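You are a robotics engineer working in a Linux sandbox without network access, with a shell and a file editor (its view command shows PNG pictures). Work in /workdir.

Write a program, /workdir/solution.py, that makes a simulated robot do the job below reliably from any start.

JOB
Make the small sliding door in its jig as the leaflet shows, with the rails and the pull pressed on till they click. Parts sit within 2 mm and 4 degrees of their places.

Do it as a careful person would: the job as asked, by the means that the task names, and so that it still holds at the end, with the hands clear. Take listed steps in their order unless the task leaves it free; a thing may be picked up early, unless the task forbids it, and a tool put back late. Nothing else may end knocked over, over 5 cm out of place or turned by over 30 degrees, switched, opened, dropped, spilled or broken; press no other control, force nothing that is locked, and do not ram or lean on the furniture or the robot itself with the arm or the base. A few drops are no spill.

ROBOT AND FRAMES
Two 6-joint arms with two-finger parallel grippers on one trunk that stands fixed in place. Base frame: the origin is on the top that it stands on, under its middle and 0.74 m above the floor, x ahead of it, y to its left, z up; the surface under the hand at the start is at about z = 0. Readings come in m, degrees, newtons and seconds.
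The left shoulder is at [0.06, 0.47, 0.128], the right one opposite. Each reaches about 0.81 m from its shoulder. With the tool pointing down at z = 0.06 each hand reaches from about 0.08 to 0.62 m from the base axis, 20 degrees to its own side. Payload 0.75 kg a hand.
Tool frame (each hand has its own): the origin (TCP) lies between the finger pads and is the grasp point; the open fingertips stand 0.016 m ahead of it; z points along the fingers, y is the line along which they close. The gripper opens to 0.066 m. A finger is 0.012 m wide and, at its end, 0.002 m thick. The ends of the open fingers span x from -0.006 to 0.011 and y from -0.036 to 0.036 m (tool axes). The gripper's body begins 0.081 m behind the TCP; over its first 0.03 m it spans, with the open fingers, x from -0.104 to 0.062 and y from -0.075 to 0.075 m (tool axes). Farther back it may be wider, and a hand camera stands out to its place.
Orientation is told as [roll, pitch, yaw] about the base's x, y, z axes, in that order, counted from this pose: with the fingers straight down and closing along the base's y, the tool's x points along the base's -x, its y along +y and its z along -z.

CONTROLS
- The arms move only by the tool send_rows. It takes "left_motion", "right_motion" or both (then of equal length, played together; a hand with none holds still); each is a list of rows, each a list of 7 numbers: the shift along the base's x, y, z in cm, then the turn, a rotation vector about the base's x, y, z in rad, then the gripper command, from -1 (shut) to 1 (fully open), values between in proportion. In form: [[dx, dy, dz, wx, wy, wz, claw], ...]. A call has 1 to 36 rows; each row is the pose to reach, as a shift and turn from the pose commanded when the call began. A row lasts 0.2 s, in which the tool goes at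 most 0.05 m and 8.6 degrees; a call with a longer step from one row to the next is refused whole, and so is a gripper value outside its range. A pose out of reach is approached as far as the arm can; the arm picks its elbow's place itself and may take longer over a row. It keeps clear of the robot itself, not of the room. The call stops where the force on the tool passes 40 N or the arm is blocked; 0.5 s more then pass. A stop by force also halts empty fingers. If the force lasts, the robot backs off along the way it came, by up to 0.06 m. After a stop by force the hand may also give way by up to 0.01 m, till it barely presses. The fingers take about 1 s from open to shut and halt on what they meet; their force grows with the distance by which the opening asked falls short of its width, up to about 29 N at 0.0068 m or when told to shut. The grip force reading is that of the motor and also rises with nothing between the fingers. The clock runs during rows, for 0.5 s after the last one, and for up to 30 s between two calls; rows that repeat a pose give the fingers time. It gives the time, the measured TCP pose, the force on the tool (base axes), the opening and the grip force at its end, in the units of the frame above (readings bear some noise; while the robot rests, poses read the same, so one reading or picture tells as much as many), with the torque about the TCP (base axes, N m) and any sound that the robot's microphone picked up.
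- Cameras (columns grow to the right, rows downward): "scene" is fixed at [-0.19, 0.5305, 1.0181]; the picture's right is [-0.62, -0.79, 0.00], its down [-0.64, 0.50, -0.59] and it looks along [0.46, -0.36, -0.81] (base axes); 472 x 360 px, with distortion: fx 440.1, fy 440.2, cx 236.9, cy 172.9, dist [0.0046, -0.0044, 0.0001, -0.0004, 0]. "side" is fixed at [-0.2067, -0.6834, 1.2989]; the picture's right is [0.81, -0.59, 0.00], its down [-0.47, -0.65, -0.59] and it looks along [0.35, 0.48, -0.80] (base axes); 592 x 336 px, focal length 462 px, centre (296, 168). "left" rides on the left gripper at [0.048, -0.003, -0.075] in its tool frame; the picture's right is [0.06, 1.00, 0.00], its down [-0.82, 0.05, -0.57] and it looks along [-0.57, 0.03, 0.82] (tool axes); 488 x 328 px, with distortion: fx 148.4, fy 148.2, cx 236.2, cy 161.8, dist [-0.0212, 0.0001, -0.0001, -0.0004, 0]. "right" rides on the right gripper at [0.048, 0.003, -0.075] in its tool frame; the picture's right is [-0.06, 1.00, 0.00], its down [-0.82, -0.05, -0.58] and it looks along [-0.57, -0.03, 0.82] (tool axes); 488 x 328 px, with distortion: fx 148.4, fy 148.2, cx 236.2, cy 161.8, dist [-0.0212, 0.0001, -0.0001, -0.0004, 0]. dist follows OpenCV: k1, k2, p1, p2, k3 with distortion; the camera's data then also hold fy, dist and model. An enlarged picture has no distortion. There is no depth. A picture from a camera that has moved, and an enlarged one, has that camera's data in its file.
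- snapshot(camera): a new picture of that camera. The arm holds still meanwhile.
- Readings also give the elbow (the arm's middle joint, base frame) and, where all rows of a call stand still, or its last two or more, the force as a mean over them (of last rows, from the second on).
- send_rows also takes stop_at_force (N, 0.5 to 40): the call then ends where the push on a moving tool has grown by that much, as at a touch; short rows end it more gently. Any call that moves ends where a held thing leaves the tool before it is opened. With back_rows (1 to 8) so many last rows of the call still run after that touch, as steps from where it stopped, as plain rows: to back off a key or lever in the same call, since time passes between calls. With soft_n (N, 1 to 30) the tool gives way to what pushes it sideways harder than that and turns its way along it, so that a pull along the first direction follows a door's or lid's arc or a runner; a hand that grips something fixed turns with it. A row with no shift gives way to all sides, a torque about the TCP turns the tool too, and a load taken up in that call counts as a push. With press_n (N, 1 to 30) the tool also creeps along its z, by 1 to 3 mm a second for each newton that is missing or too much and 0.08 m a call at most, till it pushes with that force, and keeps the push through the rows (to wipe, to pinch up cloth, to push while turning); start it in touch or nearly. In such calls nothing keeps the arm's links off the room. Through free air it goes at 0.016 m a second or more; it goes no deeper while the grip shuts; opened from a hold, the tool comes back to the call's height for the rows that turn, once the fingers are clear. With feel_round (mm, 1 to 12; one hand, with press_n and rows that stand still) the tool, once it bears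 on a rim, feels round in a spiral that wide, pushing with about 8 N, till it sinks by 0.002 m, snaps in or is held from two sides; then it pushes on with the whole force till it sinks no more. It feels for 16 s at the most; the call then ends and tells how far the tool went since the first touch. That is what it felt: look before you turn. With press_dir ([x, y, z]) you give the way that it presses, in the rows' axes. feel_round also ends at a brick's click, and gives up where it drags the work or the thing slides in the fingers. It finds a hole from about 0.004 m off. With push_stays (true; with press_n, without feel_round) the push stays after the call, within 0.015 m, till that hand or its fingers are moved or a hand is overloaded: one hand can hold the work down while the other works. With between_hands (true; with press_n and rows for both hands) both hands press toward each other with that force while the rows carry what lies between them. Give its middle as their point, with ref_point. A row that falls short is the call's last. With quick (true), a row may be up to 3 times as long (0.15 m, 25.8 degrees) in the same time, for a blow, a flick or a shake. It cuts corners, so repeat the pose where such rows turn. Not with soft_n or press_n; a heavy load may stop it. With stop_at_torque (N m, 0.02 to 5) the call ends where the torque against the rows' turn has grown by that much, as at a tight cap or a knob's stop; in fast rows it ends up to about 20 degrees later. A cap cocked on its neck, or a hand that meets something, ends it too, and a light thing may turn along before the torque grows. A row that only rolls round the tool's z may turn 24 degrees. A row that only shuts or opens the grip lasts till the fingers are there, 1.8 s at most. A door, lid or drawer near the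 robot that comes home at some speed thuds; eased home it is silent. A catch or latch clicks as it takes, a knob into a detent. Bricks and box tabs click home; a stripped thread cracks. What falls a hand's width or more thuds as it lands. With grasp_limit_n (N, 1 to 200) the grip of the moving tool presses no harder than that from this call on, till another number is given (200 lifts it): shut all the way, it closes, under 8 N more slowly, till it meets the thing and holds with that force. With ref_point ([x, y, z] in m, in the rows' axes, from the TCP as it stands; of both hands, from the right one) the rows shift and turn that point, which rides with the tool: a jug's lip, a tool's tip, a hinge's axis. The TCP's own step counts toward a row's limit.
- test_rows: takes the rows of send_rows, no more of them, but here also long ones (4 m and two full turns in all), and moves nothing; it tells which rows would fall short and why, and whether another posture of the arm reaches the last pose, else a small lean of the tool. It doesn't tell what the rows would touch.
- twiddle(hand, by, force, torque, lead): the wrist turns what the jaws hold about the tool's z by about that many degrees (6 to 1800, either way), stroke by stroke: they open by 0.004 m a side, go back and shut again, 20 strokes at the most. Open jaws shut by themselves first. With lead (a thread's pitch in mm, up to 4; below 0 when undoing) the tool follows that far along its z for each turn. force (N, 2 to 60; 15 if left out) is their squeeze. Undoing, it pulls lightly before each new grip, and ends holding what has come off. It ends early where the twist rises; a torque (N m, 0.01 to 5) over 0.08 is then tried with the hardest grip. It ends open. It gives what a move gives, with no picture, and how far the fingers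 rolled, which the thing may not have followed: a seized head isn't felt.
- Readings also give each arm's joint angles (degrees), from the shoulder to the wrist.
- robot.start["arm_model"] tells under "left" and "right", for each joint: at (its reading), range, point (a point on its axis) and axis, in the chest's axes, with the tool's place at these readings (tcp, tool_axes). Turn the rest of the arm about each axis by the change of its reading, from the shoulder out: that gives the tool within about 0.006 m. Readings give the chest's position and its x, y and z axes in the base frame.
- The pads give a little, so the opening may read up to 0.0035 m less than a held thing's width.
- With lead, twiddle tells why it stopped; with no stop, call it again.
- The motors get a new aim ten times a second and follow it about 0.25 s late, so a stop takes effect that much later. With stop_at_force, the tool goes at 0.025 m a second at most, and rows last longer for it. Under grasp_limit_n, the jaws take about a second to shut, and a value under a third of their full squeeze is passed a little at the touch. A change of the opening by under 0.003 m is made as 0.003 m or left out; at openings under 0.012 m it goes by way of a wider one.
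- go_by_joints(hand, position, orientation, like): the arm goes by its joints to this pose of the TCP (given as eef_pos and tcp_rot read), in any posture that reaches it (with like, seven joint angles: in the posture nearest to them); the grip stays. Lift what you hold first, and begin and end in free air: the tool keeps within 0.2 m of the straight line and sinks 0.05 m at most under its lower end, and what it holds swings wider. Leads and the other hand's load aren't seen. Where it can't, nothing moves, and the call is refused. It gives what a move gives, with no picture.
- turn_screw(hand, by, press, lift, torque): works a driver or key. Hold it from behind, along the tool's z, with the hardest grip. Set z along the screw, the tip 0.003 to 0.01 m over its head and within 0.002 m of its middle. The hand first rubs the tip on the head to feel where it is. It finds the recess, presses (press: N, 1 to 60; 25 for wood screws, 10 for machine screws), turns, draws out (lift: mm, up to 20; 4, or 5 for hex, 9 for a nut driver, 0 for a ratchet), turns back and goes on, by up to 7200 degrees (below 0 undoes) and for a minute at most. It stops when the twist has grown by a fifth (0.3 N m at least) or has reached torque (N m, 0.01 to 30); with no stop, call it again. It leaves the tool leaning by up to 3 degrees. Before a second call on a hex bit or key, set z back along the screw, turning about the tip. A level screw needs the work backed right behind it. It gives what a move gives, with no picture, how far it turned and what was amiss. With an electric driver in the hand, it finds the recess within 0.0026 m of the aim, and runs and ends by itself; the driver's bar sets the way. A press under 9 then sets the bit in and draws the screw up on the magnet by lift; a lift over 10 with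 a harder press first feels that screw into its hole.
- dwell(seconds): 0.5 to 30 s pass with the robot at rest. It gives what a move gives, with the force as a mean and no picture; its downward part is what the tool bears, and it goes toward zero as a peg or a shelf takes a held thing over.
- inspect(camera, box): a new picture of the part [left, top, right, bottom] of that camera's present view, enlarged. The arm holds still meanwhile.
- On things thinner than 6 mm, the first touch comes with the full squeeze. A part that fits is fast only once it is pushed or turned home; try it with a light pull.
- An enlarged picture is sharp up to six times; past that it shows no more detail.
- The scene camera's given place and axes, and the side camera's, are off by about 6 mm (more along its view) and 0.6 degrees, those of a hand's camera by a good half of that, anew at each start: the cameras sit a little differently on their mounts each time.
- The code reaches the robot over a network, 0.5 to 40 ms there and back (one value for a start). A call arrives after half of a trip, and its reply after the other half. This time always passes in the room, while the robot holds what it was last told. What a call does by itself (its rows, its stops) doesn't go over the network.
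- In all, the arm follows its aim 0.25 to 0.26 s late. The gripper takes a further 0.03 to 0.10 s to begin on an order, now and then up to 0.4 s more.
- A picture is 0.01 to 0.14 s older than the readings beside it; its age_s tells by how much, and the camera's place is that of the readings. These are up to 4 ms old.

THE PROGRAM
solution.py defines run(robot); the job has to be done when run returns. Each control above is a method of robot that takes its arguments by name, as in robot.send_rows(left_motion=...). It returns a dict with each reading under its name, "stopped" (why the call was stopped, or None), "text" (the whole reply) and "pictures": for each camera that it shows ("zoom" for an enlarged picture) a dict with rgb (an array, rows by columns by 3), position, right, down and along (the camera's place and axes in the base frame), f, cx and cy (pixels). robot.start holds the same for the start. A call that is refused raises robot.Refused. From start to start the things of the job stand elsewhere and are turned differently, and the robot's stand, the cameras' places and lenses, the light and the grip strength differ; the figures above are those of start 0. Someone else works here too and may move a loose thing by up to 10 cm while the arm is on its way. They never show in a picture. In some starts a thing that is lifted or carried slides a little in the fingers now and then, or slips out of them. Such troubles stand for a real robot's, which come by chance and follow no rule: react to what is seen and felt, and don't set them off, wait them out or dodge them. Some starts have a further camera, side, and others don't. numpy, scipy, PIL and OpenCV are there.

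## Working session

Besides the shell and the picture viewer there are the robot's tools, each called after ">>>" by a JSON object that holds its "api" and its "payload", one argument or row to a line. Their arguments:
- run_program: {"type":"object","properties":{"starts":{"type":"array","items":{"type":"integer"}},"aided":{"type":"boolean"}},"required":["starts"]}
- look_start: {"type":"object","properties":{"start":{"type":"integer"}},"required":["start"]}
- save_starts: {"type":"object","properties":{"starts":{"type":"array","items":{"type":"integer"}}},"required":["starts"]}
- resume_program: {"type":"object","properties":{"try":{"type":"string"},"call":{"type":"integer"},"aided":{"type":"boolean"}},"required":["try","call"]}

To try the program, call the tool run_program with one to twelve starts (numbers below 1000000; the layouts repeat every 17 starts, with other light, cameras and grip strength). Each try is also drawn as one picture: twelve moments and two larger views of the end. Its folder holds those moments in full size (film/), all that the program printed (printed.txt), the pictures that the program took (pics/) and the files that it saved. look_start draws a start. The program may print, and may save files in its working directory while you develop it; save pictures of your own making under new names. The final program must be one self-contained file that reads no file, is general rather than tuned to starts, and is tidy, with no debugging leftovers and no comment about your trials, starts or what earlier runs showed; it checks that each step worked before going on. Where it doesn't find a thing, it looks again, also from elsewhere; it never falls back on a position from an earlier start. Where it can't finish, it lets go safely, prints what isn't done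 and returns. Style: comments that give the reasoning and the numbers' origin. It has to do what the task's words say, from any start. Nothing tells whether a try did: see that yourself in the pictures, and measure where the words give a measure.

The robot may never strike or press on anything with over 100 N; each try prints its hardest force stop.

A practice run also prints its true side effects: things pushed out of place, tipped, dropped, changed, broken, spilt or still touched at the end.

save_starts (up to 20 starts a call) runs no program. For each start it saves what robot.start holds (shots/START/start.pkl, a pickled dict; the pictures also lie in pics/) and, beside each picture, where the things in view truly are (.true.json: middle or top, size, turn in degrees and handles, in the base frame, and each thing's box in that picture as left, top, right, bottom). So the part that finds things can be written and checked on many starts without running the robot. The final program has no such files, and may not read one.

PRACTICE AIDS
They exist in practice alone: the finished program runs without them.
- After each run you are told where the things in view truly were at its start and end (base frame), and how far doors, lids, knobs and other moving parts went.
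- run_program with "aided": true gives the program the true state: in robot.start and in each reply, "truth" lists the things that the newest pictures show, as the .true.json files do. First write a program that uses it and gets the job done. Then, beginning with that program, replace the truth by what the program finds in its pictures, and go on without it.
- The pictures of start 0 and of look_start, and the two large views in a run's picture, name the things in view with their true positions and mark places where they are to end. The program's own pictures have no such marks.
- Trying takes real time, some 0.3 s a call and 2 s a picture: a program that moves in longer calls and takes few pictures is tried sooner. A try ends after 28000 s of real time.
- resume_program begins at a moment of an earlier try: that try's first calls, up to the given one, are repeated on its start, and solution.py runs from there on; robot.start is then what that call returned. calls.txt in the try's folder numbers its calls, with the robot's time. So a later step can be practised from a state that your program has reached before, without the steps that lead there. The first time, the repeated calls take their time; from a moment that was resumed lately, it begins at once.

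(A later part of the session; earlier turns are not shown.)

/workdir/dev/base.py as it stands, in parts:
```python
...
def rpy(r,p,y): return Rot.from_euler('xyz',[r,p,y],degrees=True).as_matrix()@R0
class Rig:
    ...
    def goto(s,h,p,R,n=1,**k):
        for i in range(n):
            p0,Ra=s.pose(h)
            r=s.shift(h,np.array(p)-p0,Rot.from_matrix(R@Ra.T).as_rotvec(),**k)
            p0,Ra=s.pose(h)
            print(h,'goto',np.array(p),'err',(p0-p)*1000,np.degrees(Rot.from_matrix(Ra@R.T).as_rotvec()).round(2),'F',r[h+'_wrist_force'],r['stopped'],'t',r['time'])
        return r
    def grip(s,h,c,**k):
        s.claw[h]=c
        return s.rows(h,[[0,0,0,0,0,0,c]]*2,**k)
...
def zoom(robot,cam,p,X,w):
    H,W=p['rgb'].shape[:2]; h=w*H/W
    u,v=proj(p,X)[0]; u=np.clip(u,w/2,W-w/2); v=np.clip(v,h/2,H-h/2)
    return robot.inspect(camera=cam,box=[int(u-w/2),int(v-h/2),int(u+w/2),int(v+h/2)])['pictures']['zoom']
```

View /tmp/m0.png

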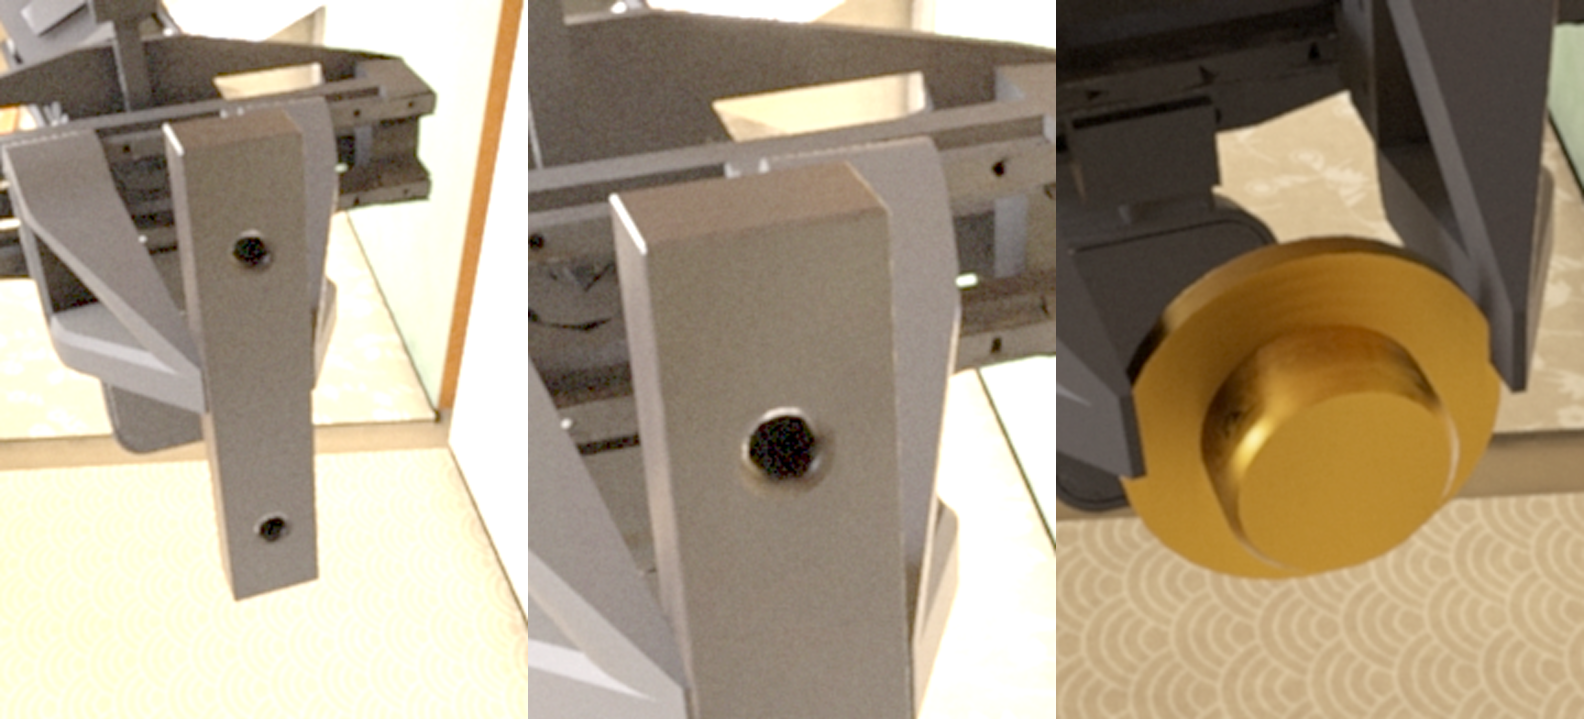

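```bash
cd /workdir && cat > dev/rec.py <<'E'

import pickle as _pk, zlib as _zl, time as _tm
class _Rec:
    """Development only: records every call so that a try can be replayed offline."""
    def __init__(s,robot):
        s._r=robot; s.start=robot.start; s.Refused=robot.Refused; s._f=open('log.pkl','wb'); s._put('start',{},robot.start)
    def _put(s,name,kw,r):
        import cv2
        if isinstance(r,dict):
            r=dict(r); r['pictures']={c:{**p,'rgb':cv2.imencode('.png',p['rgb'],[cv2.IMWRITE_PNG_COMPRESSION,1])[1].tobytes()} for c,p in (r.get('pictures') or {}).items()}
        _pk.dump((name,kw,r),s._f); s._f.flush()
    def note(s,name,**kw): s._put('note:'+name,kw,None)
    def __getattr__(s,name):
        f=getattr(s._r,name)
        def call(**kw):
            try: r=f(**kw)
            except s.Refused as e:
                s._put(name,kw,str(e)); raise
            s._put(name,kw,r); return r
        return call
_run=run
def run(robot):
    _run(_Rec(robot))
E
cat > dev/logs.py <<'E'
import pickle,cv2,numpy as np,glob
def load(d):
    if not d.startswith('/') and not d.startswith('runs'): d=glob.glob(f'/workdir/runs/{d}*')[0]
    f=open(glob.glob(d+'/**/log.pkl',recursive=True)[0],'rb'); out=[]
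    while True:
        try: n,k,r=pickle.load(f)
        except Exception: break
        if isinstance(r,dict):
            for p in r['pictures'].values(): p['rgb']=cv2.imdecode(np.frombuffer(p['rgb'],np.uint8),1)
        out.append((n,k,r))
    return out
E
cat dev/base.py > solution.py; cat >> solution.py <<'E'
def lean(yaw,tilt,roll=0):
    return Rot.from_euler('z',yaw,degrees=True).as_matrix()@rpy(roll,tilt,0)
def run(robot):
    g=Rig(robot)
    C=[t for t in robot.start['truth'] if 'core' in t['name']]
    C=np.array(C[0]['centre']) if C else np.array([0.281,0.07,0.015])
    for h,s in (('right',-1),('left',1)):
        g.goto(h,[0.28,s*0.3,0.2],rpy(0,0,0))
    for h,s in (('right',-1),('left',1)):
        P=[(0.28,0.25,0.2,60,0,0),(0.28,0.18,0.15,90,0,0),(0.28,0.1,0.1,90,0,0),(0.25,0.02,0.06,90,0,0),(0.33,0.04,0.06,90,0,0),(0.3,-0.02,0.07,90,-20,0),(0.28,0.0,0.14,90,0,0),
           (0.3,0.05,0.14,45,0,0),(0.3,0.05,0.14,0,0,0),(0.3,0.1,0.08,0,0,0),(0.3,0.1,0.14,0,20,0),(0.3,0.1,0.14,0,0,20),(0.2,0.1,0.14,0,0,0),(0.16,0.2,0.14,45,0,0),(0.14,0.3,0.15,60,0,0),(0.25,0.38,0.15,90,0,0),(0.38,0.3,0.15,110,0,0),(0.38,0.15,0.12,120,0,0),(0.28,0.25,0.2,60,0,0)]
        for x,y,z,yaw,t,ro in P:
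            g.goto(h,[x,s*y,z],lean(-s*yaw,t,-s*ro),1,hold=1)
            robot.snapshot(camera=h)
        g.goto(h,[0.28,s*0.1,0.1],lean(-s*90,0),1)
        for c in (1,0.4,-0.3,-1):
            g.grip(h,c); g.grip(h,c)
            robot.snapshot(camera=h)
            robot.inspect(camera=h,box=[150,100,330,220])
        g.grip(h,1)
        g.goto(h,[0.29,C[1]+s*0.12,0.09],lean(0,10),1)
        p=robot.snapshot(camera=h)['pictures'][h]
        for dx,dy in ((-0.05,0.13),(0.05,0.13),(0,0.1)):
            zoom(robot,h,p,C+[dx,s*dy,0],110)
        g.goto(h,[0.28,C[1]+s*0.22,0.04],lean(-s*90,-15),1)
        p=robot.snapshot(camera=h)['pictures'][h]
        for dx,dy in ((-0.04,0.14),(0.04,0.14)):
            zoom(robot,h,p,C+[dx,s*dy,0],90)
        g.goto(h,[0.28,s*0.4,0.2],rpy(0,0,0))
E
cat dev/rec.py >> solution.py; sed -i "s/^            print(h,'goto'/            if 0: print(h,'goto'/" solution.py dev/base.py
```

```text
(no output)
```

>>> {"api": "run_program", "payload": {
  "starts": [7,2,3,11],
  "aided": true
}}

```text
start 7: the program ran to its end; ended at 116 s after 134 calls; force stops 0; side effects: none; picture: runs/005_start7/film.png
truly, at the start (base frame, m): red blossom strip middle [0.235, 0.401, 0.018], turned -95.0 degrees; blue wave strip middle [0.222, -0.251, 0.018], turned -92.0 degrees; long black rail middle [0.107, 0.168, 0.006], turned 74.0 degrees; short black rail middle [0.339, -0.147, 0.006], turned -151.0 degrees; long black rail middle [0.499, 0.413, 0.006], turned -146.0 degrees; short black rail middle [0.429, -0.189, 0.006], turned 9.0 degrees; brass pull middle [0.096, -0.171, 0.007], turned 68.0 degrees
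truly, at the end (base frame, m): red blossom strip middle [0.235, 0.401, 0.018], turned -95.0 degrees; blue wave strip middle [0.222, -0.251, 0.018], turned -92.0 degrees; long black rail middle [0.107, 0.168, 0.006], turned 74.0 degrees; short black rail middle [0.339, -0.147, 0.006], turned -151.0 degrees; long black rail middle [0.499, 0.413, 0.006], turned -146.0 degrees; short black rail middle [0.429, -0.189, 0.006], turned 9.0 degrees; brass pull middle [0.096, -0.171, 0.007], turned 68.0 degrees; strip rest middle [0.222, -0.251, 0.008], turned -91.0 degrees; sliding door core middle [0.281, 0.07, 0.015], turned -90.0 degrees

start 2: the program ran to its end; ended at 114 s after 134 calls; force stops 0; side effects: none; picture: runs/005_start2/film.png
truly, at the start (base frame, m): red blossom strip middle [0.259, 0.303, 0.018], turned -101.0 degrees; blue wave strip middle [0.255, -0.351, 0.018], turned -101.0 degrees; long black rail middle [0.453, 0.151, 0.006], turned 88.0 degrees; short black rail middle [0.443, -0.205, 0.006], turned -88.0 degrees; long black rail middle [0.348, 0.321, 0.006], turned -87.0 degrees; short black rail middle [0.092, -0.316, 0.006], turned -124.0 degrees; brass pull middle [0.509, -0.358, 0.007], turned 72.0 degrees; sliding door core middle [0.281, -0.03, 0.015], turned -90.0 degrees; strip rest middle [0.259, 0.303, 0.008], turned -102.0 degrees; door leaflet middle [0.609, 0.09, 0.133], turned -91.0 degrees; strip rest middle [0.255, -0.351, 0.008], turned -100.0 degrees
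truly, at the end (base frame, m): red blossom strip middle [0.26, 0.305, 0.018], turned -101.0 degrees; blue wave strip middle [0.255, -0.351, 0.018], turned -101.0 degrees; long black rail middle [0.453, 0.151, 0.006], turned 88.0 degrees; short black rail middle [0.443, -0.205, 0.006], turned -88.0 degrees; long black rail middle [0.348, 0.321, 0.006], turned -87.0 degrees; short black rail middle [0.092, -0.316, 0.006], turned -124.0 degrees; brass pull middle [0.509, -0.358, 0.007], turned 72.0 degrees; strip rest middle [0.255, -0.351, 0.008], turned -100.0 degrees; strip rest middle [0.259, 0.303, 0.008], turned -102.0 degrees; sliding door core middle [0.281, -0.03, 0.015], turned -90.0 degrees

start 3: the program ran to its end; ended at 114 s after 134 calls; force stops 0; side effects: none; picture: runs/005_start3/film.png
truly, at the start (base frame, m): red blossom strip middle [0.098, 0.188, 0.018], turned -108.0 degrees; blue wave strip middle [0.228, -0.374, 0.018], turned -74.0 degrees; long black rail middle [0.442, 0.304, 0.006], turned 93.0 degrees; short black rail middle [0.431, -0.005, 0.006], turned 21.0 degrees; long black rail middle [0.288, 0.341, 0.006], turned 115.0 degrees; short black rail middle [0.389, -0.361, 0.006], turned -166.0 degrees; brass pull middle [0.362, -0.484, 0.007], turned 69.0 degrees; sliding door core middle [0.281, -0.03, 0.015], turned -90.0 degrees; door leaflet middle [0.59, 0.013, 0.133], turned -91.0 degrees; strip rest middle [0.228, -0.374, 0.008], turned -72.0 degrees
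truly, at the end (base frame, m): red blossom strip middle [0.098, 0.188, 0.018], turned -108.0 degrees; blue wave strip middle [0.228, -0.374, 0.018], turned -74.0 degrees; long black rail middle [0.442, 0.304, 0.006], turned 93.0 degrees; short black rail middle [0.431, -0.005, 0.006], turned 21.0 degrees; long black rail middle [0.288, 0.341, 0.006], turned 115.0 degrees; short black rail middle [0.389, -0.361, 0.006], turned -166.0 degrees; brass pull middle [0.362, -0.484, 0.007], turned 69.0 degrees; strip rest middle [0.228, -0.374, 0.008], turned -72.0 degrees; strip rest middle [0.098, 0.188, 0.008], turned -109.0 degrees; sliding door core middle [0.281, -0.03, 0.015], turned -90.0 degrees

start 11: the program ran to its end; ended at 117 s after 134 calls; force stops 0; side effects: none; picture: runs/005_start11/film.png
truly, at the start (base frame, m): red blossom strip middle [0.109, 0.189, 0.018], turned -96.0 degrees; blue wave strip middle [0.222, -0.366, 0.018], turned -91.0 degrees; long black rail middle [0.282, 0.307, 0.006], turned -91.0 degrees; short black rail middle [0.34, -0.395, 0.006], turned -81.0 degrees; long black rail middle [0.414, 0.223, 0.006], turned -98.0 degrees; short black rail middle [0.062, -0.203, 0.006], turned -161.0 degrees; brass pull middle [0.502, -0.273, 0.007], turned 37.0 degrees; sliding door core middle [0.281, -0.03, 0.015], turned -90.0 degrees; door leaflet middle [0.62, 0.001, 0.133], turned -90.0 degrees; strip rest middle [0.222, -0.366, 0.008], turned -89.0 degrees
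truly, at the end (base frame, m): red blossom strip middle [0.109, 0.189, 0.018], turned -96.0 degrees; blue wave strip middle [0.222, -0.366, 0.018], turned -91.0 degrees; long black rail middle [0.282, 0.307, 0.006], turned -91.0 degrees; short black rail middle [0.34, -0.395, 0.006], turned -81.0 degrees; long black rail middle [0.414, 0.223, 0.006], turned -98.0 degrees; short black rail middle [0.062, -0.203, 0.006], turned -161.0 degrees; brass pull middle [0.502, -0.273, 0.007], turned 37.0 degrees; strip rest middle [0.222, -0.366, 0.008], turned -89.0 degrees; strip rest middle [0.109, 0.189, 0.008], turned -98.0 degrees; sliding door core middle [0.281, -0.03, 0.015], turned -90.0 degrees
```

```bash
cd /workdir; ls runs; ls -la runs/005*; df -h /workdir
```

```text
002_start7
003_start7
004_start7
005_start11
005_start2
005_start3
005_start7
runs/005_start11:
total 16728
drwxr-xr-x 4 agent agent     4096 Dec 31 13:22 .
drwxr-xr-x 9 agent agent     4096 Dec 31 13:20 ..
-rw-r--r-- 1 agent agent     2635 Jan  1  1970 calls.txt
drwxr-xr-x 2 agent agent     4096 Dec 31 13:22 film
-rw-r--r-- 1 agent agent  1479790 Jan  1  1970 film.png
-rw-r--r-- 1 agent agent 15617395 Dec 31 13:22 log.pkl
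drwxr-xr-x 2 agent agent     4096 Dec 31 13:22 pics
-rw-r--r-- 1 agent agent        0 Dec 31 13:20 printed.txt
-rw-r--r-- 1 agent agent     4475 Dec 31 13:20 solution.py

runs/005_start2:
total 16840
drwxr-xr-x 4 agent agent     4096 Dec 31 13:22 .
drwxr-xr-x 9 agent agent     4096 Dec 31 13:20 ..
-rw-r--r-- 1 agent agent     2630 Jan  1  1970 calls.txt
drwxr-xr-x 2 agent agent     4096 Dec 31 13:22 film
-rw-r--r-- 1 agent agent  1442977 Jan  1  1970 film.png
-rw-r--r-- 1 agent agent 15766395 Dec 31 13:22 log.pkl
drwxr-xr-x 2 agent agent     4096 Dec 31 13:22 pics
-rw-r--r-- 1 agent agent        0 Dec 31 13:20 printed.txt
-rw-r--r-- 1 agent agent     4475 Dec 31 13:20 solution.py

runs/005_start3:
total 17248
drwxr-xr-x 4 agent agent     4096 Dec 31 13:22 .
drwxr-xr-x 9 agent agent     4096 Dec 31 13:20 ..
-rw-r--r-- 1 agent agent     2632 Jan  1  1970 calls.txt
drwxr-xr-x 2 agent agent     4096 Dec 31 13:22 film
-rw-r--r-- 1 agent agent  1482098 Jan  1  1970 film.png
-rw-r--r-- 1 agent agent 16146904 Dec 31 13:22 log.pkl
drwxr-xr-x 2 agent agent     4096 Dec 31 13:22 pics
-rw-r--r-- 1 agent agent        0 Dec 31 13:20 printed.txt
-rw-r--r-- 1 agent agent     4475 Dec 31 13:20 solution.py

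runs/005_start7:
total 16612
drwxr-xr-x 4 agent agent     4096 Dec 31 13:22 .
drwxr-xr-x 9 agent agent     4096 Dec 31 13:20 ..
-rw-r--r-- 1 agent agent     2631 Jan  1  1970 calls.txt
drwxr-xr-x 2 agent agent     4096 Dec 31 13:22 film
-rw-r--r-- 1 agent agent  1409660 Jan  1  1970 film.png
-rw-r--r-- 1 agent agent 15566753 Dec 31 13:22 log.pkl
drwxr-xr-x 2 agent agent     4096 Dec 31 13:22 pics
-rw-r--r-- 1 agent agent        0 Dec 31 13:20 printed.txt
-rw-r--r-- 1 agent agent     4475 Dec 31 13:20 solution.py
Filesystem      Size  Used Avail Use% Mounted on
/dev/vda        252G  1.6G   80G   2% /
```

```bash
cd /workdir/dev && cat > v1.py <<'E'
from logs import *
import sys
L=load('005_start7')
P=[(n,k,list(r['pictures'].values())[0]) for n,k,r in L if n in('snapshot','inspect')]
print(len(P))
ims=[P[i][2]['rgb'] for i in (27,28,29,31,32,33,62,64,66)]
cv2.imwrite('/tmp/m0.png',np.vstack([np.hstack(ims[i:i+3]) for i in (0,3,6)])[...,::-1])
E
python3 v1.py
```

```text
68Traceback (most recent call last):
  File "/workdir/dev/v1.py", line 7, in <module>
    cv2.imwrite('/tmp/m0.png',np.vstack([np.hstack(ims[i:i+3]) for i in (0,3,6)])[...,::-1])
                                         ~~~~~~~~~^^^^^^^^^^^^
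    return _nx.concatenate(arrs, 1, dtype=dtype, casting=casting)
           ~~~~~~~~~~~~~~~^^^^^^^^^^^^^^^^^^^^^^^^^^^^^^^^^^^^^^^
ValueError: all the input array dimensions except for the concatenation axis must match exactly, but along dimension 0, the array at index 0 has size 328 and the array at index 1 has size 327
```

View /tmp/m0.png

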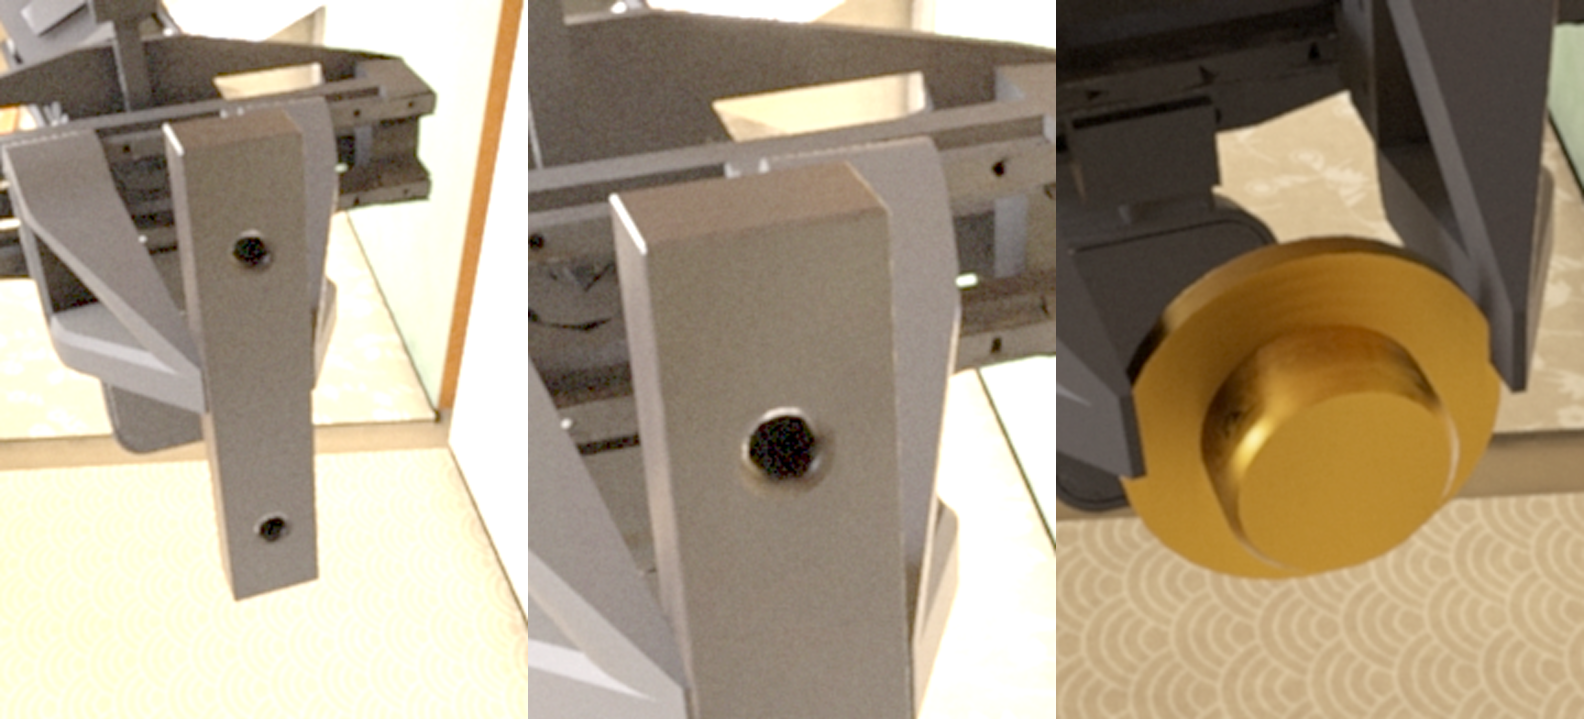

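```bash
cd /workdir/dev && cat >> logs.py <<'E'
def show(ims,cols=3,scale=1,out='/tmp/m0.png'):
    if scale!=1: ims=[cv2.resize(i,None,fx=scale,fy=scale,interpolation=cv2.INTER_CUBIC if scale>1 else cv2.INTER_AREA) for i in ims]
    H=max(i.shape[0] for i in ims);W=max(i.shape[1] for i in ims)
    cols=min(cols,len(ims))
    m=np.zeros((H*((len(ims)+cols-1)//cols),W*cols,3),np.uint8)
    for j,i in enumerate(ims):
        if i.ndim==2: i=np.dstack([i]*3)
        m[j//cols*H:j//cols*H+i.shape[0],j%cols*W:j%cols*W+i.shape[1]]=i
    cv2.imwrite(out,m[...,::-1])
E
cat > v1.py <<'E'
from logs import *
L=load('005_start7')
P=[(n,k,list(r['pictures'].values())[0]) for n,k,r in L if n in('snapshot','inspect')]
show([P[i][2]['rgb'] for i in (27,28,20,31,32,33,62,64,66)])
E
rm /tmp/m0.png; python3 v1.py
```

```text
(no output)
```

View /tmp/m0.png

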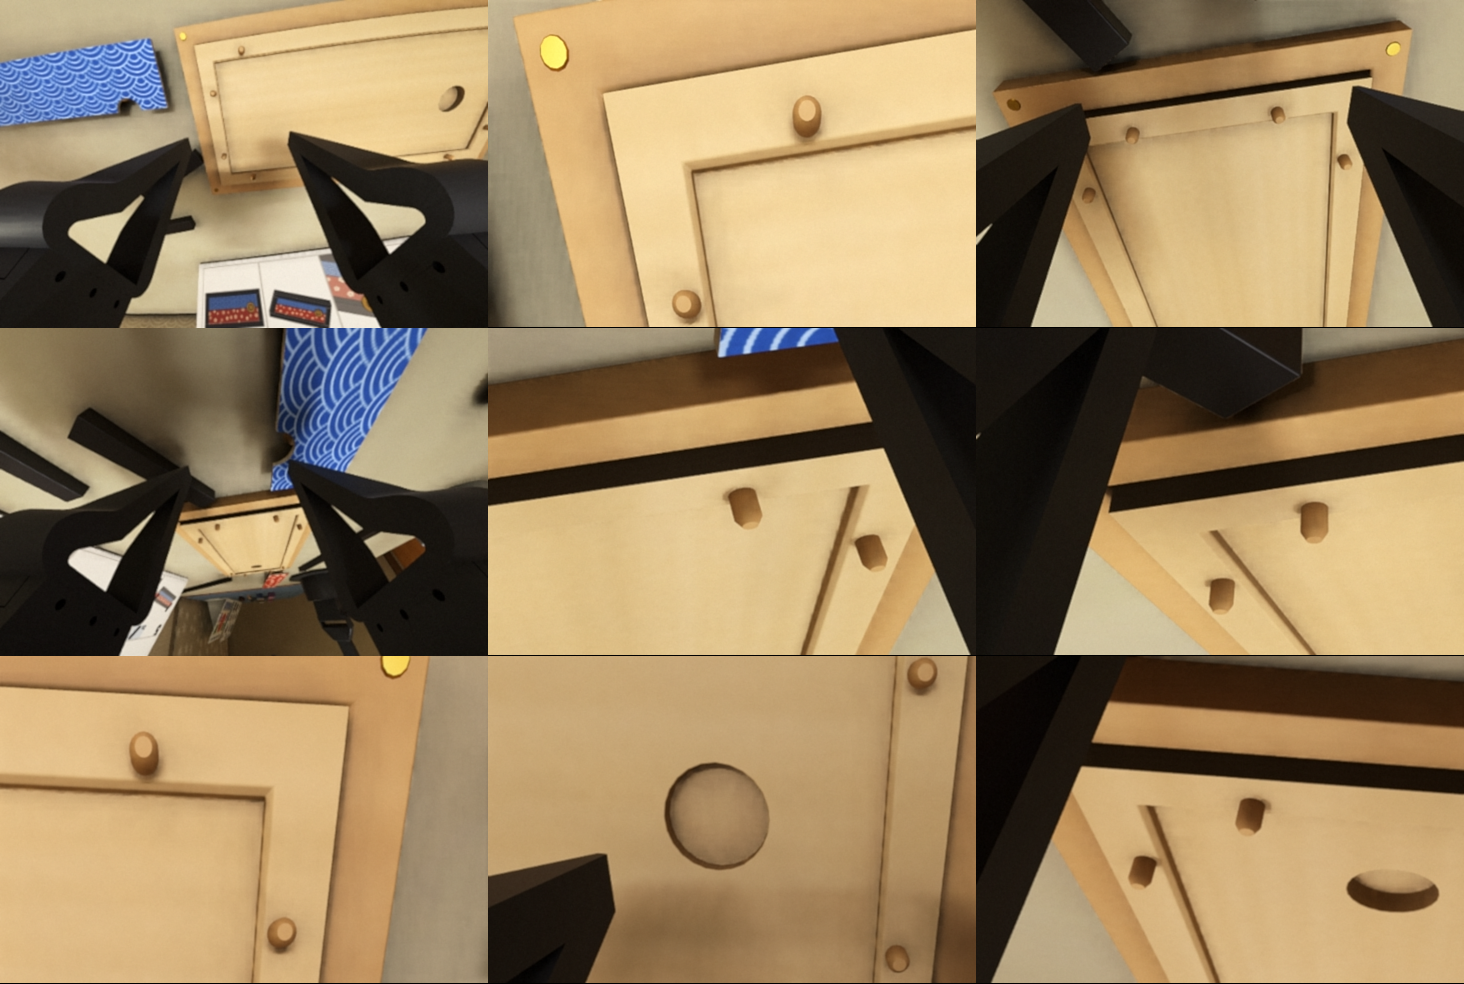

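```bash
cd /workdir/dev && grep -oh '{"name": "sliding door core[^}]*}' ../shots/*/pics/*.true.json | head -2; grep -oh '{"name": "door leaflet[^}]*}' ../shots/*/pics/*.true.json | head -1; cat > geo0.py <<'E'
from logs import *
import json
from scipy.optimize import least_squares
from scipy.spatial.transform import Rotation as Rot
np.set_printoptions(precision=4,suppress=True,linewidth=200)
L=load('005_start7')
P=[list(r['pictures'].values())[0] for n,k,r in L if n in('snapshot','inspect')]
def J(i): return {k:np.array(v) for k,v in json.load(open(f'/workdir/runs/002_start7/pics/{i:03d}_zoom.json')).items()}
# base-aligned frame about the core's middle: (sx,sy) signs
names='jx jy jz cz lpx lpy spx spy sx sy hy fz rx ry'.split()
g0=np.array([.087,.165,.012,.018,.062,.11,.032,.14,.08,.158,.1,.014,.057,.135])
def pt(g,k,a,b):
    G=dict(zip(names,g))
    return {'jt':(a*G['jx'],b*G['jy'],G['jz']),'jb':(a*G['jx'],b*G['jy'],0),'ct':(a*.072,b*.15,G['cz']),'cb':(a*.072,b*.15,G['jz']),'lp':(a*G['lpx'],b*G['lpy'],.025),'sp':(a*G['spx'],b*G['spy'],.025),'sc':(a*G['sx'],b*G['sy'],G['jz']+.0005),'h':(0,G['hy'],G['fz']),'r':(a*G['rx'],b*G['ry'],G['cz'])}[k]
obs=[ # camera group, picture, kind, sx, sy, u, v
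(0,J(9),'jt',-1,1,558-472,150),(0,J(9),'jt',1,1,875-472,60),(0,J(9),'ct',-1,1,598-472,156),(0,J(9),'ct',1,1,861-472,82),(0,J(9),'sc',-1,1,575-472,155),(0,J(9),'sc',1,1,867-472,71.5),(0,J(9),'h',0,0,771-472,200.5),
(0,J(9),'sp',-1,1,678.5-472,140),(0,J(9),'sp',1,1,796-472,107),(0,J(9),'lp',-1,1,642.5-472,199),(0,J(9),'lp',1,1,874-472,131.5),(0,J(9),'r',-1,1,634-472,171),(0,J(9),'r',1,1,846-472,110),
(0,J(10),'jt',-1,-1,1033-944,259),(0,J(10),'jb',-1,-1,1033-944,276),(0,J(10),'jt',1,-1,1397-944,133),(0,J(10),'ct',-1,-1,1053-944,215),(0,J(10),'ct',1,-1,1351-944,112),(0,J(10),'cb',-1,-1,1053-944,223),(0,J(10),'sc',-1,-1,1042.5-944,243.5),(0,J(10),'sc',1,-1,1376-944,127),
(0,J(10),'sp',-1,-1,1130-944,157.5),(0,J(10),'sp',1,-1,1261.5-944,113.5),(0,J(10),'lp',-1,-1,1039-944,125),(0,J(10),'lp',1,-1,1291-944,39.5),
(1,P[28],'jt',-1,-1,515-488,16),(1,P[28],'ct',-1,-1,604.5-488,93),(1,P[28],'sc',-1,-1,554-488,52),(1,P[28],'lp',-1,-1,807-488,113.5),(1,P[28],'sp',-1,-1,685-488,305),(1,P[28],'r',-1,-1,682-488,163),
(2,P[20],'jt',-1,-1,1412-976,30),(2,P[20],'jb',-1,-1,1401-976,21),(2,P[20],'jt',1,-1,994-976,92),(2,P[20],'jb',1,-1,1004-976,81),(2,P[20],'ct',-1,-1,1371-976,78),(2,P[20],'sc',-1,-1,1393-976,49),(2,P[20],'sc',1,-1,1014-976,105),(2,P[20],'sp',-1,-1,1279.5-976,119),(2,P[20],'sp',1,-1,1131-976,139),(2,P[20],'lp',-1,-1,1347.5-976,166),(2,P[20],'lp',1,-1,1086.5-976,199.5),
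(3,P[62],'ct',-1,1,349,706-656),(3,P[62],'lp',-1,1,144,747-656),(3,P[62],'sp',-1,1,286,932-656),(3,P[62],'r',-1,1,273,787-656),(3,P[64],'h',0,0,717-488,816-656),(3,P[64],'sp',-1,1,926-488,673-656),(3,P[64],'sp',1,1,900-488,964-656),
]
def res(x):
    g=x[:len(g0)];r=[]
    for c,p,k,a,b,u,v in obs:
        d=x[len(g0)+6*c:][:6]
        R=Rot.from_rotvec(d[3:]).as_matrix()@np.array([p['right'],p['down'],p['along']]).T
        q=R.T@(np.array(pt(g,k,a,b))+[.281,.07,0]-p['position']-d[:3])
        r+=[p['cx']+p['f']*q[0]/q[2]-u,p['cy']+p['f']*q[1]/q[2]-v]
    return np.r_[r,x[len(g0):]*np.tile([100]*3+[10]*3,4)]
s=least_squares(res,np.r_[g0,np.zeros(24)],x_scale=0.01)
print(dict(zip(names,(s.x[:len(g0)]*1000).round(2).tolist())));print(s.x[len(g0):].reshape(-1,6)*np.r_[[1000]*3,[57.3]*3]);print(np.abs(s.fun).max(),s.fun.std())
E
python3 geo0.py
```

```text
{"name": "sliding door core", "centre": [0.231, -0.08, 0.015], "size": [0.3, 0.144, 0.021], "yaw": -90.0, "tilt": 0, "foot_top_z": [0.004, 0.025], "box": [-27, -19, 84, 87]}
{"name": "sliding door core", "centre": [0.231, -0.08, 0.015], "size": [0.3, 0.144, 0.021], "yaw": -90.0, "tilt": 0, "foot_top_z": [0.004, 0.025], "box": [49, -23, 295, 111]}
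{"name": "door leaflet", "centre": [0.535, -0.062, 0.133], "size": [0.42, 0.193, 0.265], "yaw": -83.0, "tilt": 0, "foot_top_z": [0.0, 0.265], "box": [-25, 137, 148, 252]}
{'jx': 87.63, 'jy': 165.24, 'jz': 13.05, 'cz': 17.44, 'lpx': 61.99, 'lpy': 110.13, 'spx': 31.86, 'spy': 140.26, 'sx': 80.85, 'sy': 159.03, 'hy': 95.0, 'fz': 13.49, 'rx': 58.43, 'ry': 136.27}
[[ 2.9817 -2.1966 -4.2201  0.0829 -0.1442 -0.4669]
 [-3.2827 -3.6514  3.3302  2.1911  0.2896 -4.499 ]
 [-4.3557 -4.601  -2.9712  1.8561  0.8491 -4.8031]
 [ 1.3676  3.1225  8.4545 -1.1356  0.3257 -0.5527]]
2.833011393870976 0.7171407629176485
```

```bash
cd /workdir/dev && cat > v2.py <<'E'
from logs import *
L=load('005_start7')
P=[]
for n,k,r in L:
    if n=='send_rows': w=r['right_width'],r['left_width']
    if n in('snapshot','inspect'): P.append((w,list(r['pictures'].values())[0]))
def br(i): return (np.clip(i/255.*1.5,0,1)**0.55*255).astype(np.uint8)
for i in range(19,27): print(P[i][0],P[i][1]['f'],P[i][1]['cx'],P[i][1]['cy'])
show([br(P[i][1]['rgb']) for i in (19,23,25,20,24,26)])
E
rm /tmp/m0.png; python3 v2.py
```

```text
(0.0659, 0.0659) 148.4 236.2 161.8
(0.0659, 0.0659) 397.6 233.3 168.5
(0.0461, 0.0659) 148.4 236.2 161.8
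(0.0461, 0.0659) 397.6 233.3 168.5
(0.023, 0.0659) 148.4 236.2 161.8
(0.023, 0.0659) 397.6 233.3 168.5
(0.0, 0.0659) 148.4 236.2 161.8
(0.0, 0.0659) 397.6 233.3 168.5
```

View /tmp/m0.png

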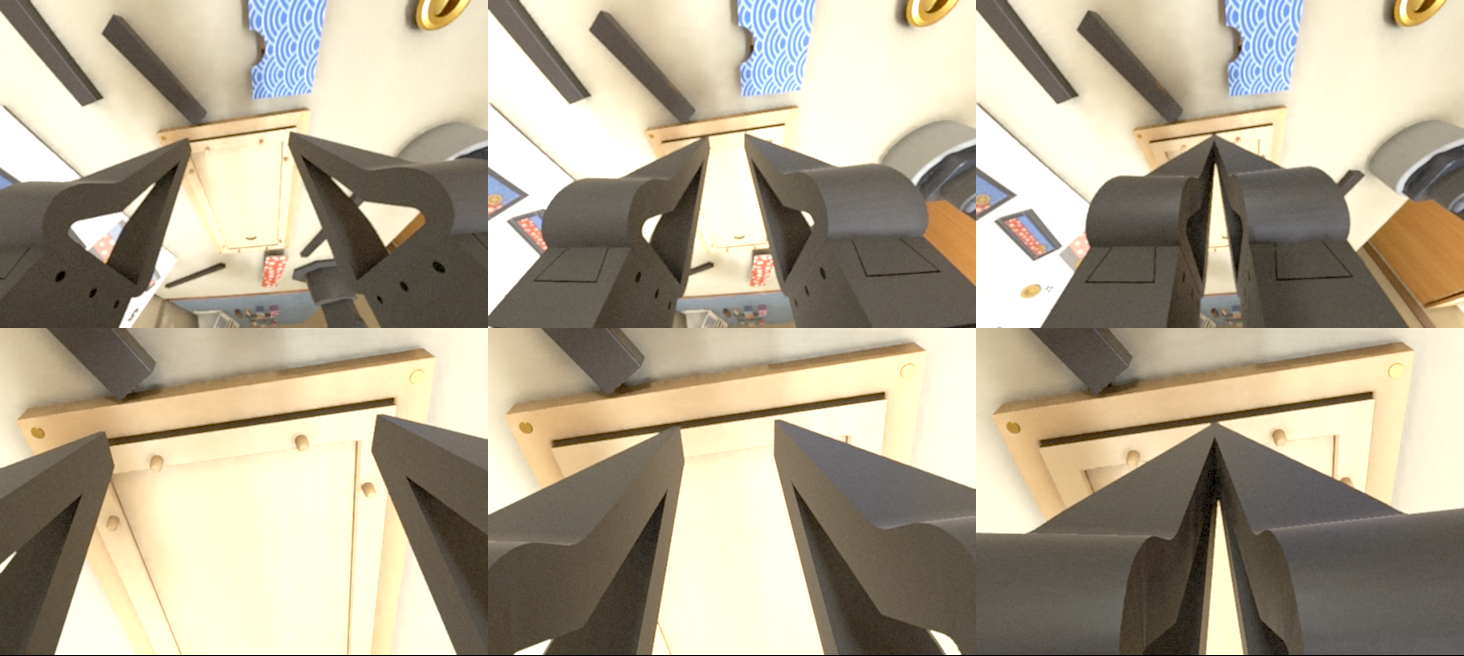

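```bash
cd /workdir/dev && cat > p1_vision.py <<'E'
import cv2
import numpy as np
from scipy.spatial.transform import Rotation

MM = 1e-3
DEG = np.pi / 180


# ---------------------------------------------------------------- poses (4 x 4 matrices)

def pose(place=(0, 0, 0), turn=(0, 0, 0)):
    """The pose with this place and this rotation vector."""
    T = np.eye(4)
    T[:3, :3] = cv2.Rodrigues(np.array(turn, float))[0]
    T[:3, 3] = place
    return T


def flat(x, y, z=0.0, yaw=0.0):
    return pose((x, y, z), (0, 0, yaw))


def inv(T):
    out = np.eye(4)
    out[:3, :3] = T[:3, :3].T
    out[:3, 3] = -out[:3, :3] @ T[:3, 3]
    return out


def from_vec(d):
    return pose(d[:3], d[3:])


def to_vec(T):
    return np.r_[T[:3, 3], Rotation.from_matrix(T[:3, :3]).as_rotvec()]


def carry(T, points):
    return np.asarray(points, float) @ T[:3, :3].T + T[:3, 3]


def yaw_of(T):
    return np.arctan2(T[1, 0], T[0, 0])


def wrap(angle, period=2 * np.pi):
    return (angle + period / 2) % period - period / 2


def adjoint(T):
    """Re-expresses a small motion given in frame T in the frame that T is given in."""
    R, (x, y, z) = T[:3, :3], T[:3, 3]
    out = np.kron(np.eye(2), R)
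    out[:3, 3:] = np.array([[0, -z, y], [z, 0, -x], [-y, x, 0]]) @ R
    return out


def spread(mm, degrees):
    """Covariance of a pose; each argument is one deviation or three."""
    return np.diag(np.r_[np.ones(3) * mm * MM, np.ones(3) * degrees * DEG] ** 2)


# ---------------------------------------------------------------- pictures and edges

class Picture:
    def __init__(self, data):
        self.rgb = np.asarray(data["rgb"], np.float32)
        self.size = np.array(self.rgb.shape[1::-1])
        self.f = np.array([data["f"], data.get("fy", data["f"])])
        self.centre = np.array([data["cx"], data["cy"]]) - 0.5  # counted from the first pixel's middle
        self.dist = np.array(data.get("dist", np.zeros(5)), float)
        self.given = np.eye(4)
        self.given[:3, :3] = Rotation.from_matrix(np.c_[data["right"], data["down"], data["along"]]).as_matrix()
        self.given[:3, 3] = data["position"]
        self.blind = np.zeros(self.rgb.shape[:2], np.uint8)

    def project(self, points):
        """Pixels of points given in the camera's frame."""
        xy = points[..., :2] / np.maximum(points[..., 2:], 1e-3)
        k1, k2, p1, p2, _ = self.dist
        x, y = np.clip(xy[..., 0], -3, 3), np.clip(xy[..., 1], -3, 3)
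        r2 = np.minimum(x * x + y * y, 9.0)  # the lens formula folds back far outside the picture
        skew = np.stack([2 * p1 * x * y + p2 * (r2 + 2 * x * x), p1 * (r2 + 2 * y * y) + 2 * p2 * x * y], -1)
        return (xy * (1 + k1 * r2 + k2 * r2 * r2)[..., None] + skew) * self.f + self.centre

    def shows(self, points, margin=3):
        uv = self.project(points)
        inside = (points[..., 2] > 0.01) & np.all((uv >= margin) & (uv <= self.size - 1 - margin), -1)
        col, row = np.moveaxis(np.clip(np.rint(uv), 0, self.size - 1).astype(int), -1, 0)
        return inside & (self.blind[row, col] == 0)

    def colours(self, uv):
        uv = np.asarray(uv, np.float32)
        rows = uv.reshape(len(uv), -1, 2)
        got = cv2.remap(self.rgb, rows, None, cv2.INTER_CUBIC, borderMode=cv2.BORDER_REPLICATE)
        return got.reshape(*uv.shape[:-1], 3)


class Edge:
    """A line on a body across which the colour mix `mix` rises toward `side`."""

    def __init__(self, name, points, side, mix, contrast):
        self.name, self.points, self.mix, self.contrast = name, np.asarray(points, float), mix, contrast
        self.side = np.broadcast_to(np.asarray(side, float), self.points.shape)

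    def moved(self, T):
        return Edge(self.name, carry(T, self.points), self.side @ T[:3, :3].T, self.mix, self.contrast)


def line(a, b):
    return np.linspace(a, b, max(8, int(np.linalg.norm(np.subtract(b, a)) / (0.5 * MM))))


def hidden(points, eye, boxes):
    """Which points one of the boxes (pose, half sizes) hides from the eye."""
    out = np.zeros(len(points), bool)
    for T, half in boxes:
        start = carry(inv(T), points)
        way = carry(inv(T), eye) - start + 1e-12
        a, b = (-np.array(half) - start) / way, (np.array(half) - start) / way
        enter, leave = np.minimum(a, b).max(1), np.maximum(a, b).min(1)
        out |= (enter < leave) & (leave > 0) & (enter < 1)
    return out


class Probes:
    """Short search lines across a body's edges, about every 7 pixels, for the body at pose T in the camera."""

    def __init__(self, picture, T, edges, boxes=()):
        self.picture, self.T = picture, T
        eye, rows = inv(T)[:3, 3], []
        for number, edge in enumerate(edges):
            seen = carry(T, edge.points)
            uv = picture.project(seen)
            run = np.r_[0, np.cumsum(np.linalg.norm(np.diff(uv, axis=0), axis=1))]
            ok = picture.shows(seen) & (run > 3) & (run < run[-1] - 3)
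            if ok.any() and len(boxes):
                ok[ok] = ~hidden(edge.points[ok], eye, boxes)
            index = np.flatnonzero(ok)
            if len(index):
                index = index[np.unique((run[index] - run[index[0]]) // 7, return_index=True)[1]]
                rows += [(number, edge.points[i], edge.side[i], uv[i + 1] - uv[i - 1]) for i in index]
        self.count = len(rows)
        if not rows:
            return
        self.edge, self.points, side, along = (np.array(column) for column in zip(*rows))
        self.names = np.array([edges[i].name for i in self.edge])
        self.mix = np.array([edges[i].mix for i in self.edge])
        self.contrast = np.array([edges[i].contrast for i in self.edge])
        self.uv = picture.project(carry(T, self.points))
        self.along = along / np.linalg.norm(along, axis=1, keepdims=True)
        self.normal = self.along @ np.array([[0.0, 1], [-1, 0]])
        toward = picture.project(carry(T, self.points + 1e-4 * side)) - self.uv
        self.normal *= np.where(np.sum(toward * self.normal, 1) < 0, -1, 1)[:, None]
        self.slope = np.stack([self.offsets(T @ from_vec(1e-5 * d)) * 1e5 for d in np.eye(6)], 1)

    def offsets(self, T):
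        return np.sum((self.picture.project(carry(T, self.points)) - self.uv) * self.normal, 1)

    def steps(self, reach, most=3):
        """Offsets (pixels; nan for none) of the strongest fitting colour steps within reach of each probe."""
        reach = np.broadcast_to(reach, self.count)
        across = np.arange(-np.ceil(reach.max()) - 2, np.ceil(reach.max()) + 2.1, 0.5)
        uv = self.uv[:, None] + across[:, None] * self.normal[:, None]
        rgb = np.mean([self.picture.colours(uv + s * self.along[:, None]) for s in (-2, -1, 0, 1, 2)], 0)
        value, light = np.einsum("pak,pk->pa", rgb, self.mix), rgb.max(2)
        rise = value[:, 4:] - value[:, :-4]
        strength = (rise / (np.maximum(light[:, 4:], light[:, :-4]) + 25))[:, 1:-1]
        left, mid, right = rise[:, :-2], rise[:, 1:-1], rise[:, 2:]
        place = across[3:-3] + 0.25 * (right - left) / np.maximum(2 * mid - left - right, 1e-6)
        col, row = np.moveaxis(np.clip(np.rint(uv[:, 3:-3]), 0, self.picture.size - 1).astype(int), -1, 0)
        peak = (mid >= left) & (mid > right) & (strength > self.contrast[:, None])
        strength = np.where(peak & (np.abs(place) <= reach[:, None]) & (self.picture.blind[row, col] == 0), strength, 0)
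        best = np.argsort(-strength, 1)[:, :most]
        strength, place = np.take_along_axis(strength, best, 1), np.take_along_axis(place, best, 1)
        return np.where(strength > 0, place, np.nan), strength


def consensus(probes, mean, cov, noise):
    """The small motion that lays most probes on colour steps: a beam search, one Kalman update per probe."""
    deviation = np.sqrt(np.einsum("pi,ij,pj->p", probes.slope, cov, probes.slope))
    places, strengths = probes.steps(np.clip(3 * deviation + np.abs(probes.slope @ mean) + 2, 3, 45), 4)
    order = np.random.default_rng(0).permutation(probes.count)
    rank = np.array([np.sum(probes.edge[order[:k]] == probes.edge[i]) for k, i in enumerate(order)])
    means, covs, scores = mean[None], cov[None], np.zeros(1)
    for i in order[np.argsort(rank, kind="stable")][:70]:  # the edges take turns, so short ones count too
        found = ~np.isnan(places[i])
        if not found.any():
            continue
        gain = covs @ probes.slope[i]
        variance = gain @ probes.slope[i] + noise ** 2
        miss = places[i, found] - (means @ probes.slope[i])[:, None]
        odds = 3.5 + 0.7 * np.log(strengths[i, found] / probes.contrast[i]).clip(0, 1.5)
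        odds = odds - 0.5 * (miss ** 2 / variance[:, None] + np.log(variance)[:, None])
        table = scores[:, None] + np.c_[np.zeros(len(scores)), odds]
        parent, choice = np.unravel_index(np.argsort(-table, axis=None)[:150], table.shape)
        share = ((choice > 0) / variance[parent])[:, None] * gain[parent]
        means = means[parent] + share * miss[parent, choice - 1][:, None]
        covs = covs[parent] - share[:, :, None] * gain[parent][:, None]
        scores = table[parent, choice]
    return means[0]


class Fit:
    """A body's pose T in the camera's frame, from its edges and an expected pose with covariance cov.

    model(eye) gives the edges and the hiding boxes for an eye point, all in the body's frame. The picture's own
    evidence is kept as weighted equations `slope @ motion = miss` about T.
    """

    def __init__(self, picture, model, expected, cov):
        self.T, self.cov, self.picture = expected, cov, picture
        self.hits, self.share, self.found = 0, 0.0, {}
        for noise in (1.5, 1.0, 0.7, None, None):
            probes = Probes(picture, self.T, *model(inv(self.T)[:3, 3]))
            if probes.count < 6:
                return
            mean = to_vec(inv(self.T) @ expected)
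            motion = consensus(probes, mean, cov, noise) if noise else self.polish(probes, mean, cov)
            self.T = self.T @ from_vec(motion)

    def polish(self, probes, mean, cov):
        places = probes.steps(2.0, 1)[0][:, 0]
        seen, places = ~np.isnan(places), np.nan_to_num(places)
        # Blur and shade shift a whole edge at once, so an edge counts as 4 readings at most,
        # each good to 0.25 pixel and 0.1 mm.
        scale = probes.picture.f[0] / carry(self.T, probes.points)[:, 2]
        trust = np.minimum(1, 4 / np.maximum(np.bincount(probes.edge, seen), 1))[probes.edge]
        trust = trust / (0.25 ** 2 + (0.1 * MM * scale) ** 2)
        prior, motion = np.linalg.inv(cov), np.zeros(6)
        for width in (1.0, 0.7, 0.5, 0.5):
            weight = seen * trust / (1 + ((places - probes.slope @ motion) / width) ** 4)
            self.cov = np.linalg.inv(prior + (probes.slope.T * weight) @ probes.slope)
            motion = self.cov @ (prior @ mean + probes.slope.T @ (weight * places))
        miss = places - probes.slope @ motion
        self.slope, self.miss = probes.slope * np.sqrt(weight)[:, None], miss * np.sqrt(weight)
        hit = seen & (np.abs(miss) < 1.0)
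        self.hits, self.share = int(hit.sum()), float(hit.mean())
        self.found = {name: (int(hit[probes.names == name].sum()), int(np.sum(probes.names == name)))
                      for name in set(probes.names)}
        self.probes, self.places, self.hit = probes, places, hit
        return motion
E
cat > fing.py <<'E'
from logs import *
from p1_vision import *
from scipy.optimize import least_squares
import pickle
np.set_printoptions(precision=3,suppress=True,linewidth=200)
R0=np.diag([-1.,1,-1])
def tool(r,h):
    T=np.eye(4);T[:3,:3]=Rotation.from_euler('xyz',r[h+'_tcp_rot'],degrees=True).as_matrix()@R0;T[:3,3]=r[h+'_eef_pos'];return T
if __name__=='__main__':
    L=load('005_start7')
    P=[]
    for n,k,r in L:
        if n=='send_rows': last=r
        if n in('snapshot','inspect'): P.append((last,k['camera'],Picture(list(r['pictures'].values())[0])))
    st=L[0][2]
    for h in('left','right'):
        M=inv(tool(st,h))@Picture(st['pictures'][h]).given; print(h,M)
    # hand-picked corners: tip front inner, tip back inner, tip front outer, far end of outer-front edge, point on inner back edge
    obs=[(20,-1,0,106,432-328),(20,-1,1,113,464-328),(20,-1,2,98,433-328),(20,1,0,375,414.5-328),(20,1,1,372,448-328),(20,1,2,383,414-328),
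         (24,-1,0,681-488,427-328),(24,-1,1,684-488,460-328),(24,1,0,775-488,420-328),(24,1,1,775-488,454-328),(24,1,2,783-488,420-328),(24,-1,2,673-488,428-328),
         (26,-1,0,1216-976,424-328),(26,-1,1,1217-976,457-328),(26,-1,3,1040-976,533-328),(26,1,3,1402-976,514-328),(23,-1,3,640-488,179),(23,1,3,818-488,168),(25,-1,3,1148-976,177),(25,1,3,1285-976,169),(19,-1,3,108,181),(19,1,3,378,166),
         (19,-1,4,152,284),(19,1,4,345,274),(23,-1,4,691-488,282),(23,1,4,783-488,277),(25,-1,4,1204-976,281),(25,1,4,1244-976,279)]
    def res(x):
        r=[]
        for i,s,k,u,v in obs:
            p=x[6:].reshape(-1,3)[k]*[1,s,1]+[0,s*P[i][0]['right_width']/2,0]
            r+=list(P[i][2].project(carry(inv(M@from_vec(x[:6])),p))-[u,v])
        return np.r_[r,x[:3]/.003,x[3:6]/.006,(x[8]-.016)*1e4]
    s=least_squares(res,np.r_[np.zeros(6),.006,0,.016,-.006,0,.016,.006,.002,.016,.015,.025,-.03,-.01,.01,-.06],x_scale=.01)
    print(s.x[:6]*1000,s.x[6:].reshape(-1,3)*1000,s.fun.round(1))
E
python3 fing.py
```

```text
left [[ 0.058 -0.817 -0.574  0.048]
 [ 0.998  0.047  0.034 -0.003]
 [-0.001 -0.575  0.818 -0.075]
 [ 0.     0.     0.     1.   ]]
right [[-0.061 -0.817 -0.574  0.048]
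 [ 0.998 -0.05  -0.035  0.004]
 [-0.    -0.575  0.818 -0.074]
 [ 0.     0.     0.     1.   ]]
[-3.712 -0.197  0.675  0.836  7.495  9.995] [[  6.931  -0.092  15.999]
 [ -1.815   0.077  15.139]
 [  6.698   1.996  16.357]
 [  3.376  32.142 -18.674]
 [-28.951   8.346 -51.664]] [-0.2  0.3 -0.2  0.7  0.   0.  -0.   0.2 -0.2  0.4  0.1  0.4 -0.4 -0.4 -0.1 -0.5 -1.   0.5 -0.3 -0.2 -0.6  0.2 -0.7 -0.6 -0.5 -0.5 -0.2 -0.3  2.6  2.5  2.4  0.4 -1.2 -1.7  2.6 -1.4  1.9 -1.  -0.7
 -0.9  0.9 -1.4 -0.5 -2.1 -0.2 -1.2 -0.5  0.9 -2.5 -0.3 -1.3  0.9 -0.8 -0.2 -1.5  0.2 -1.2 -0.1  0.2  0.1  1.2  1.7 -0. ]
```

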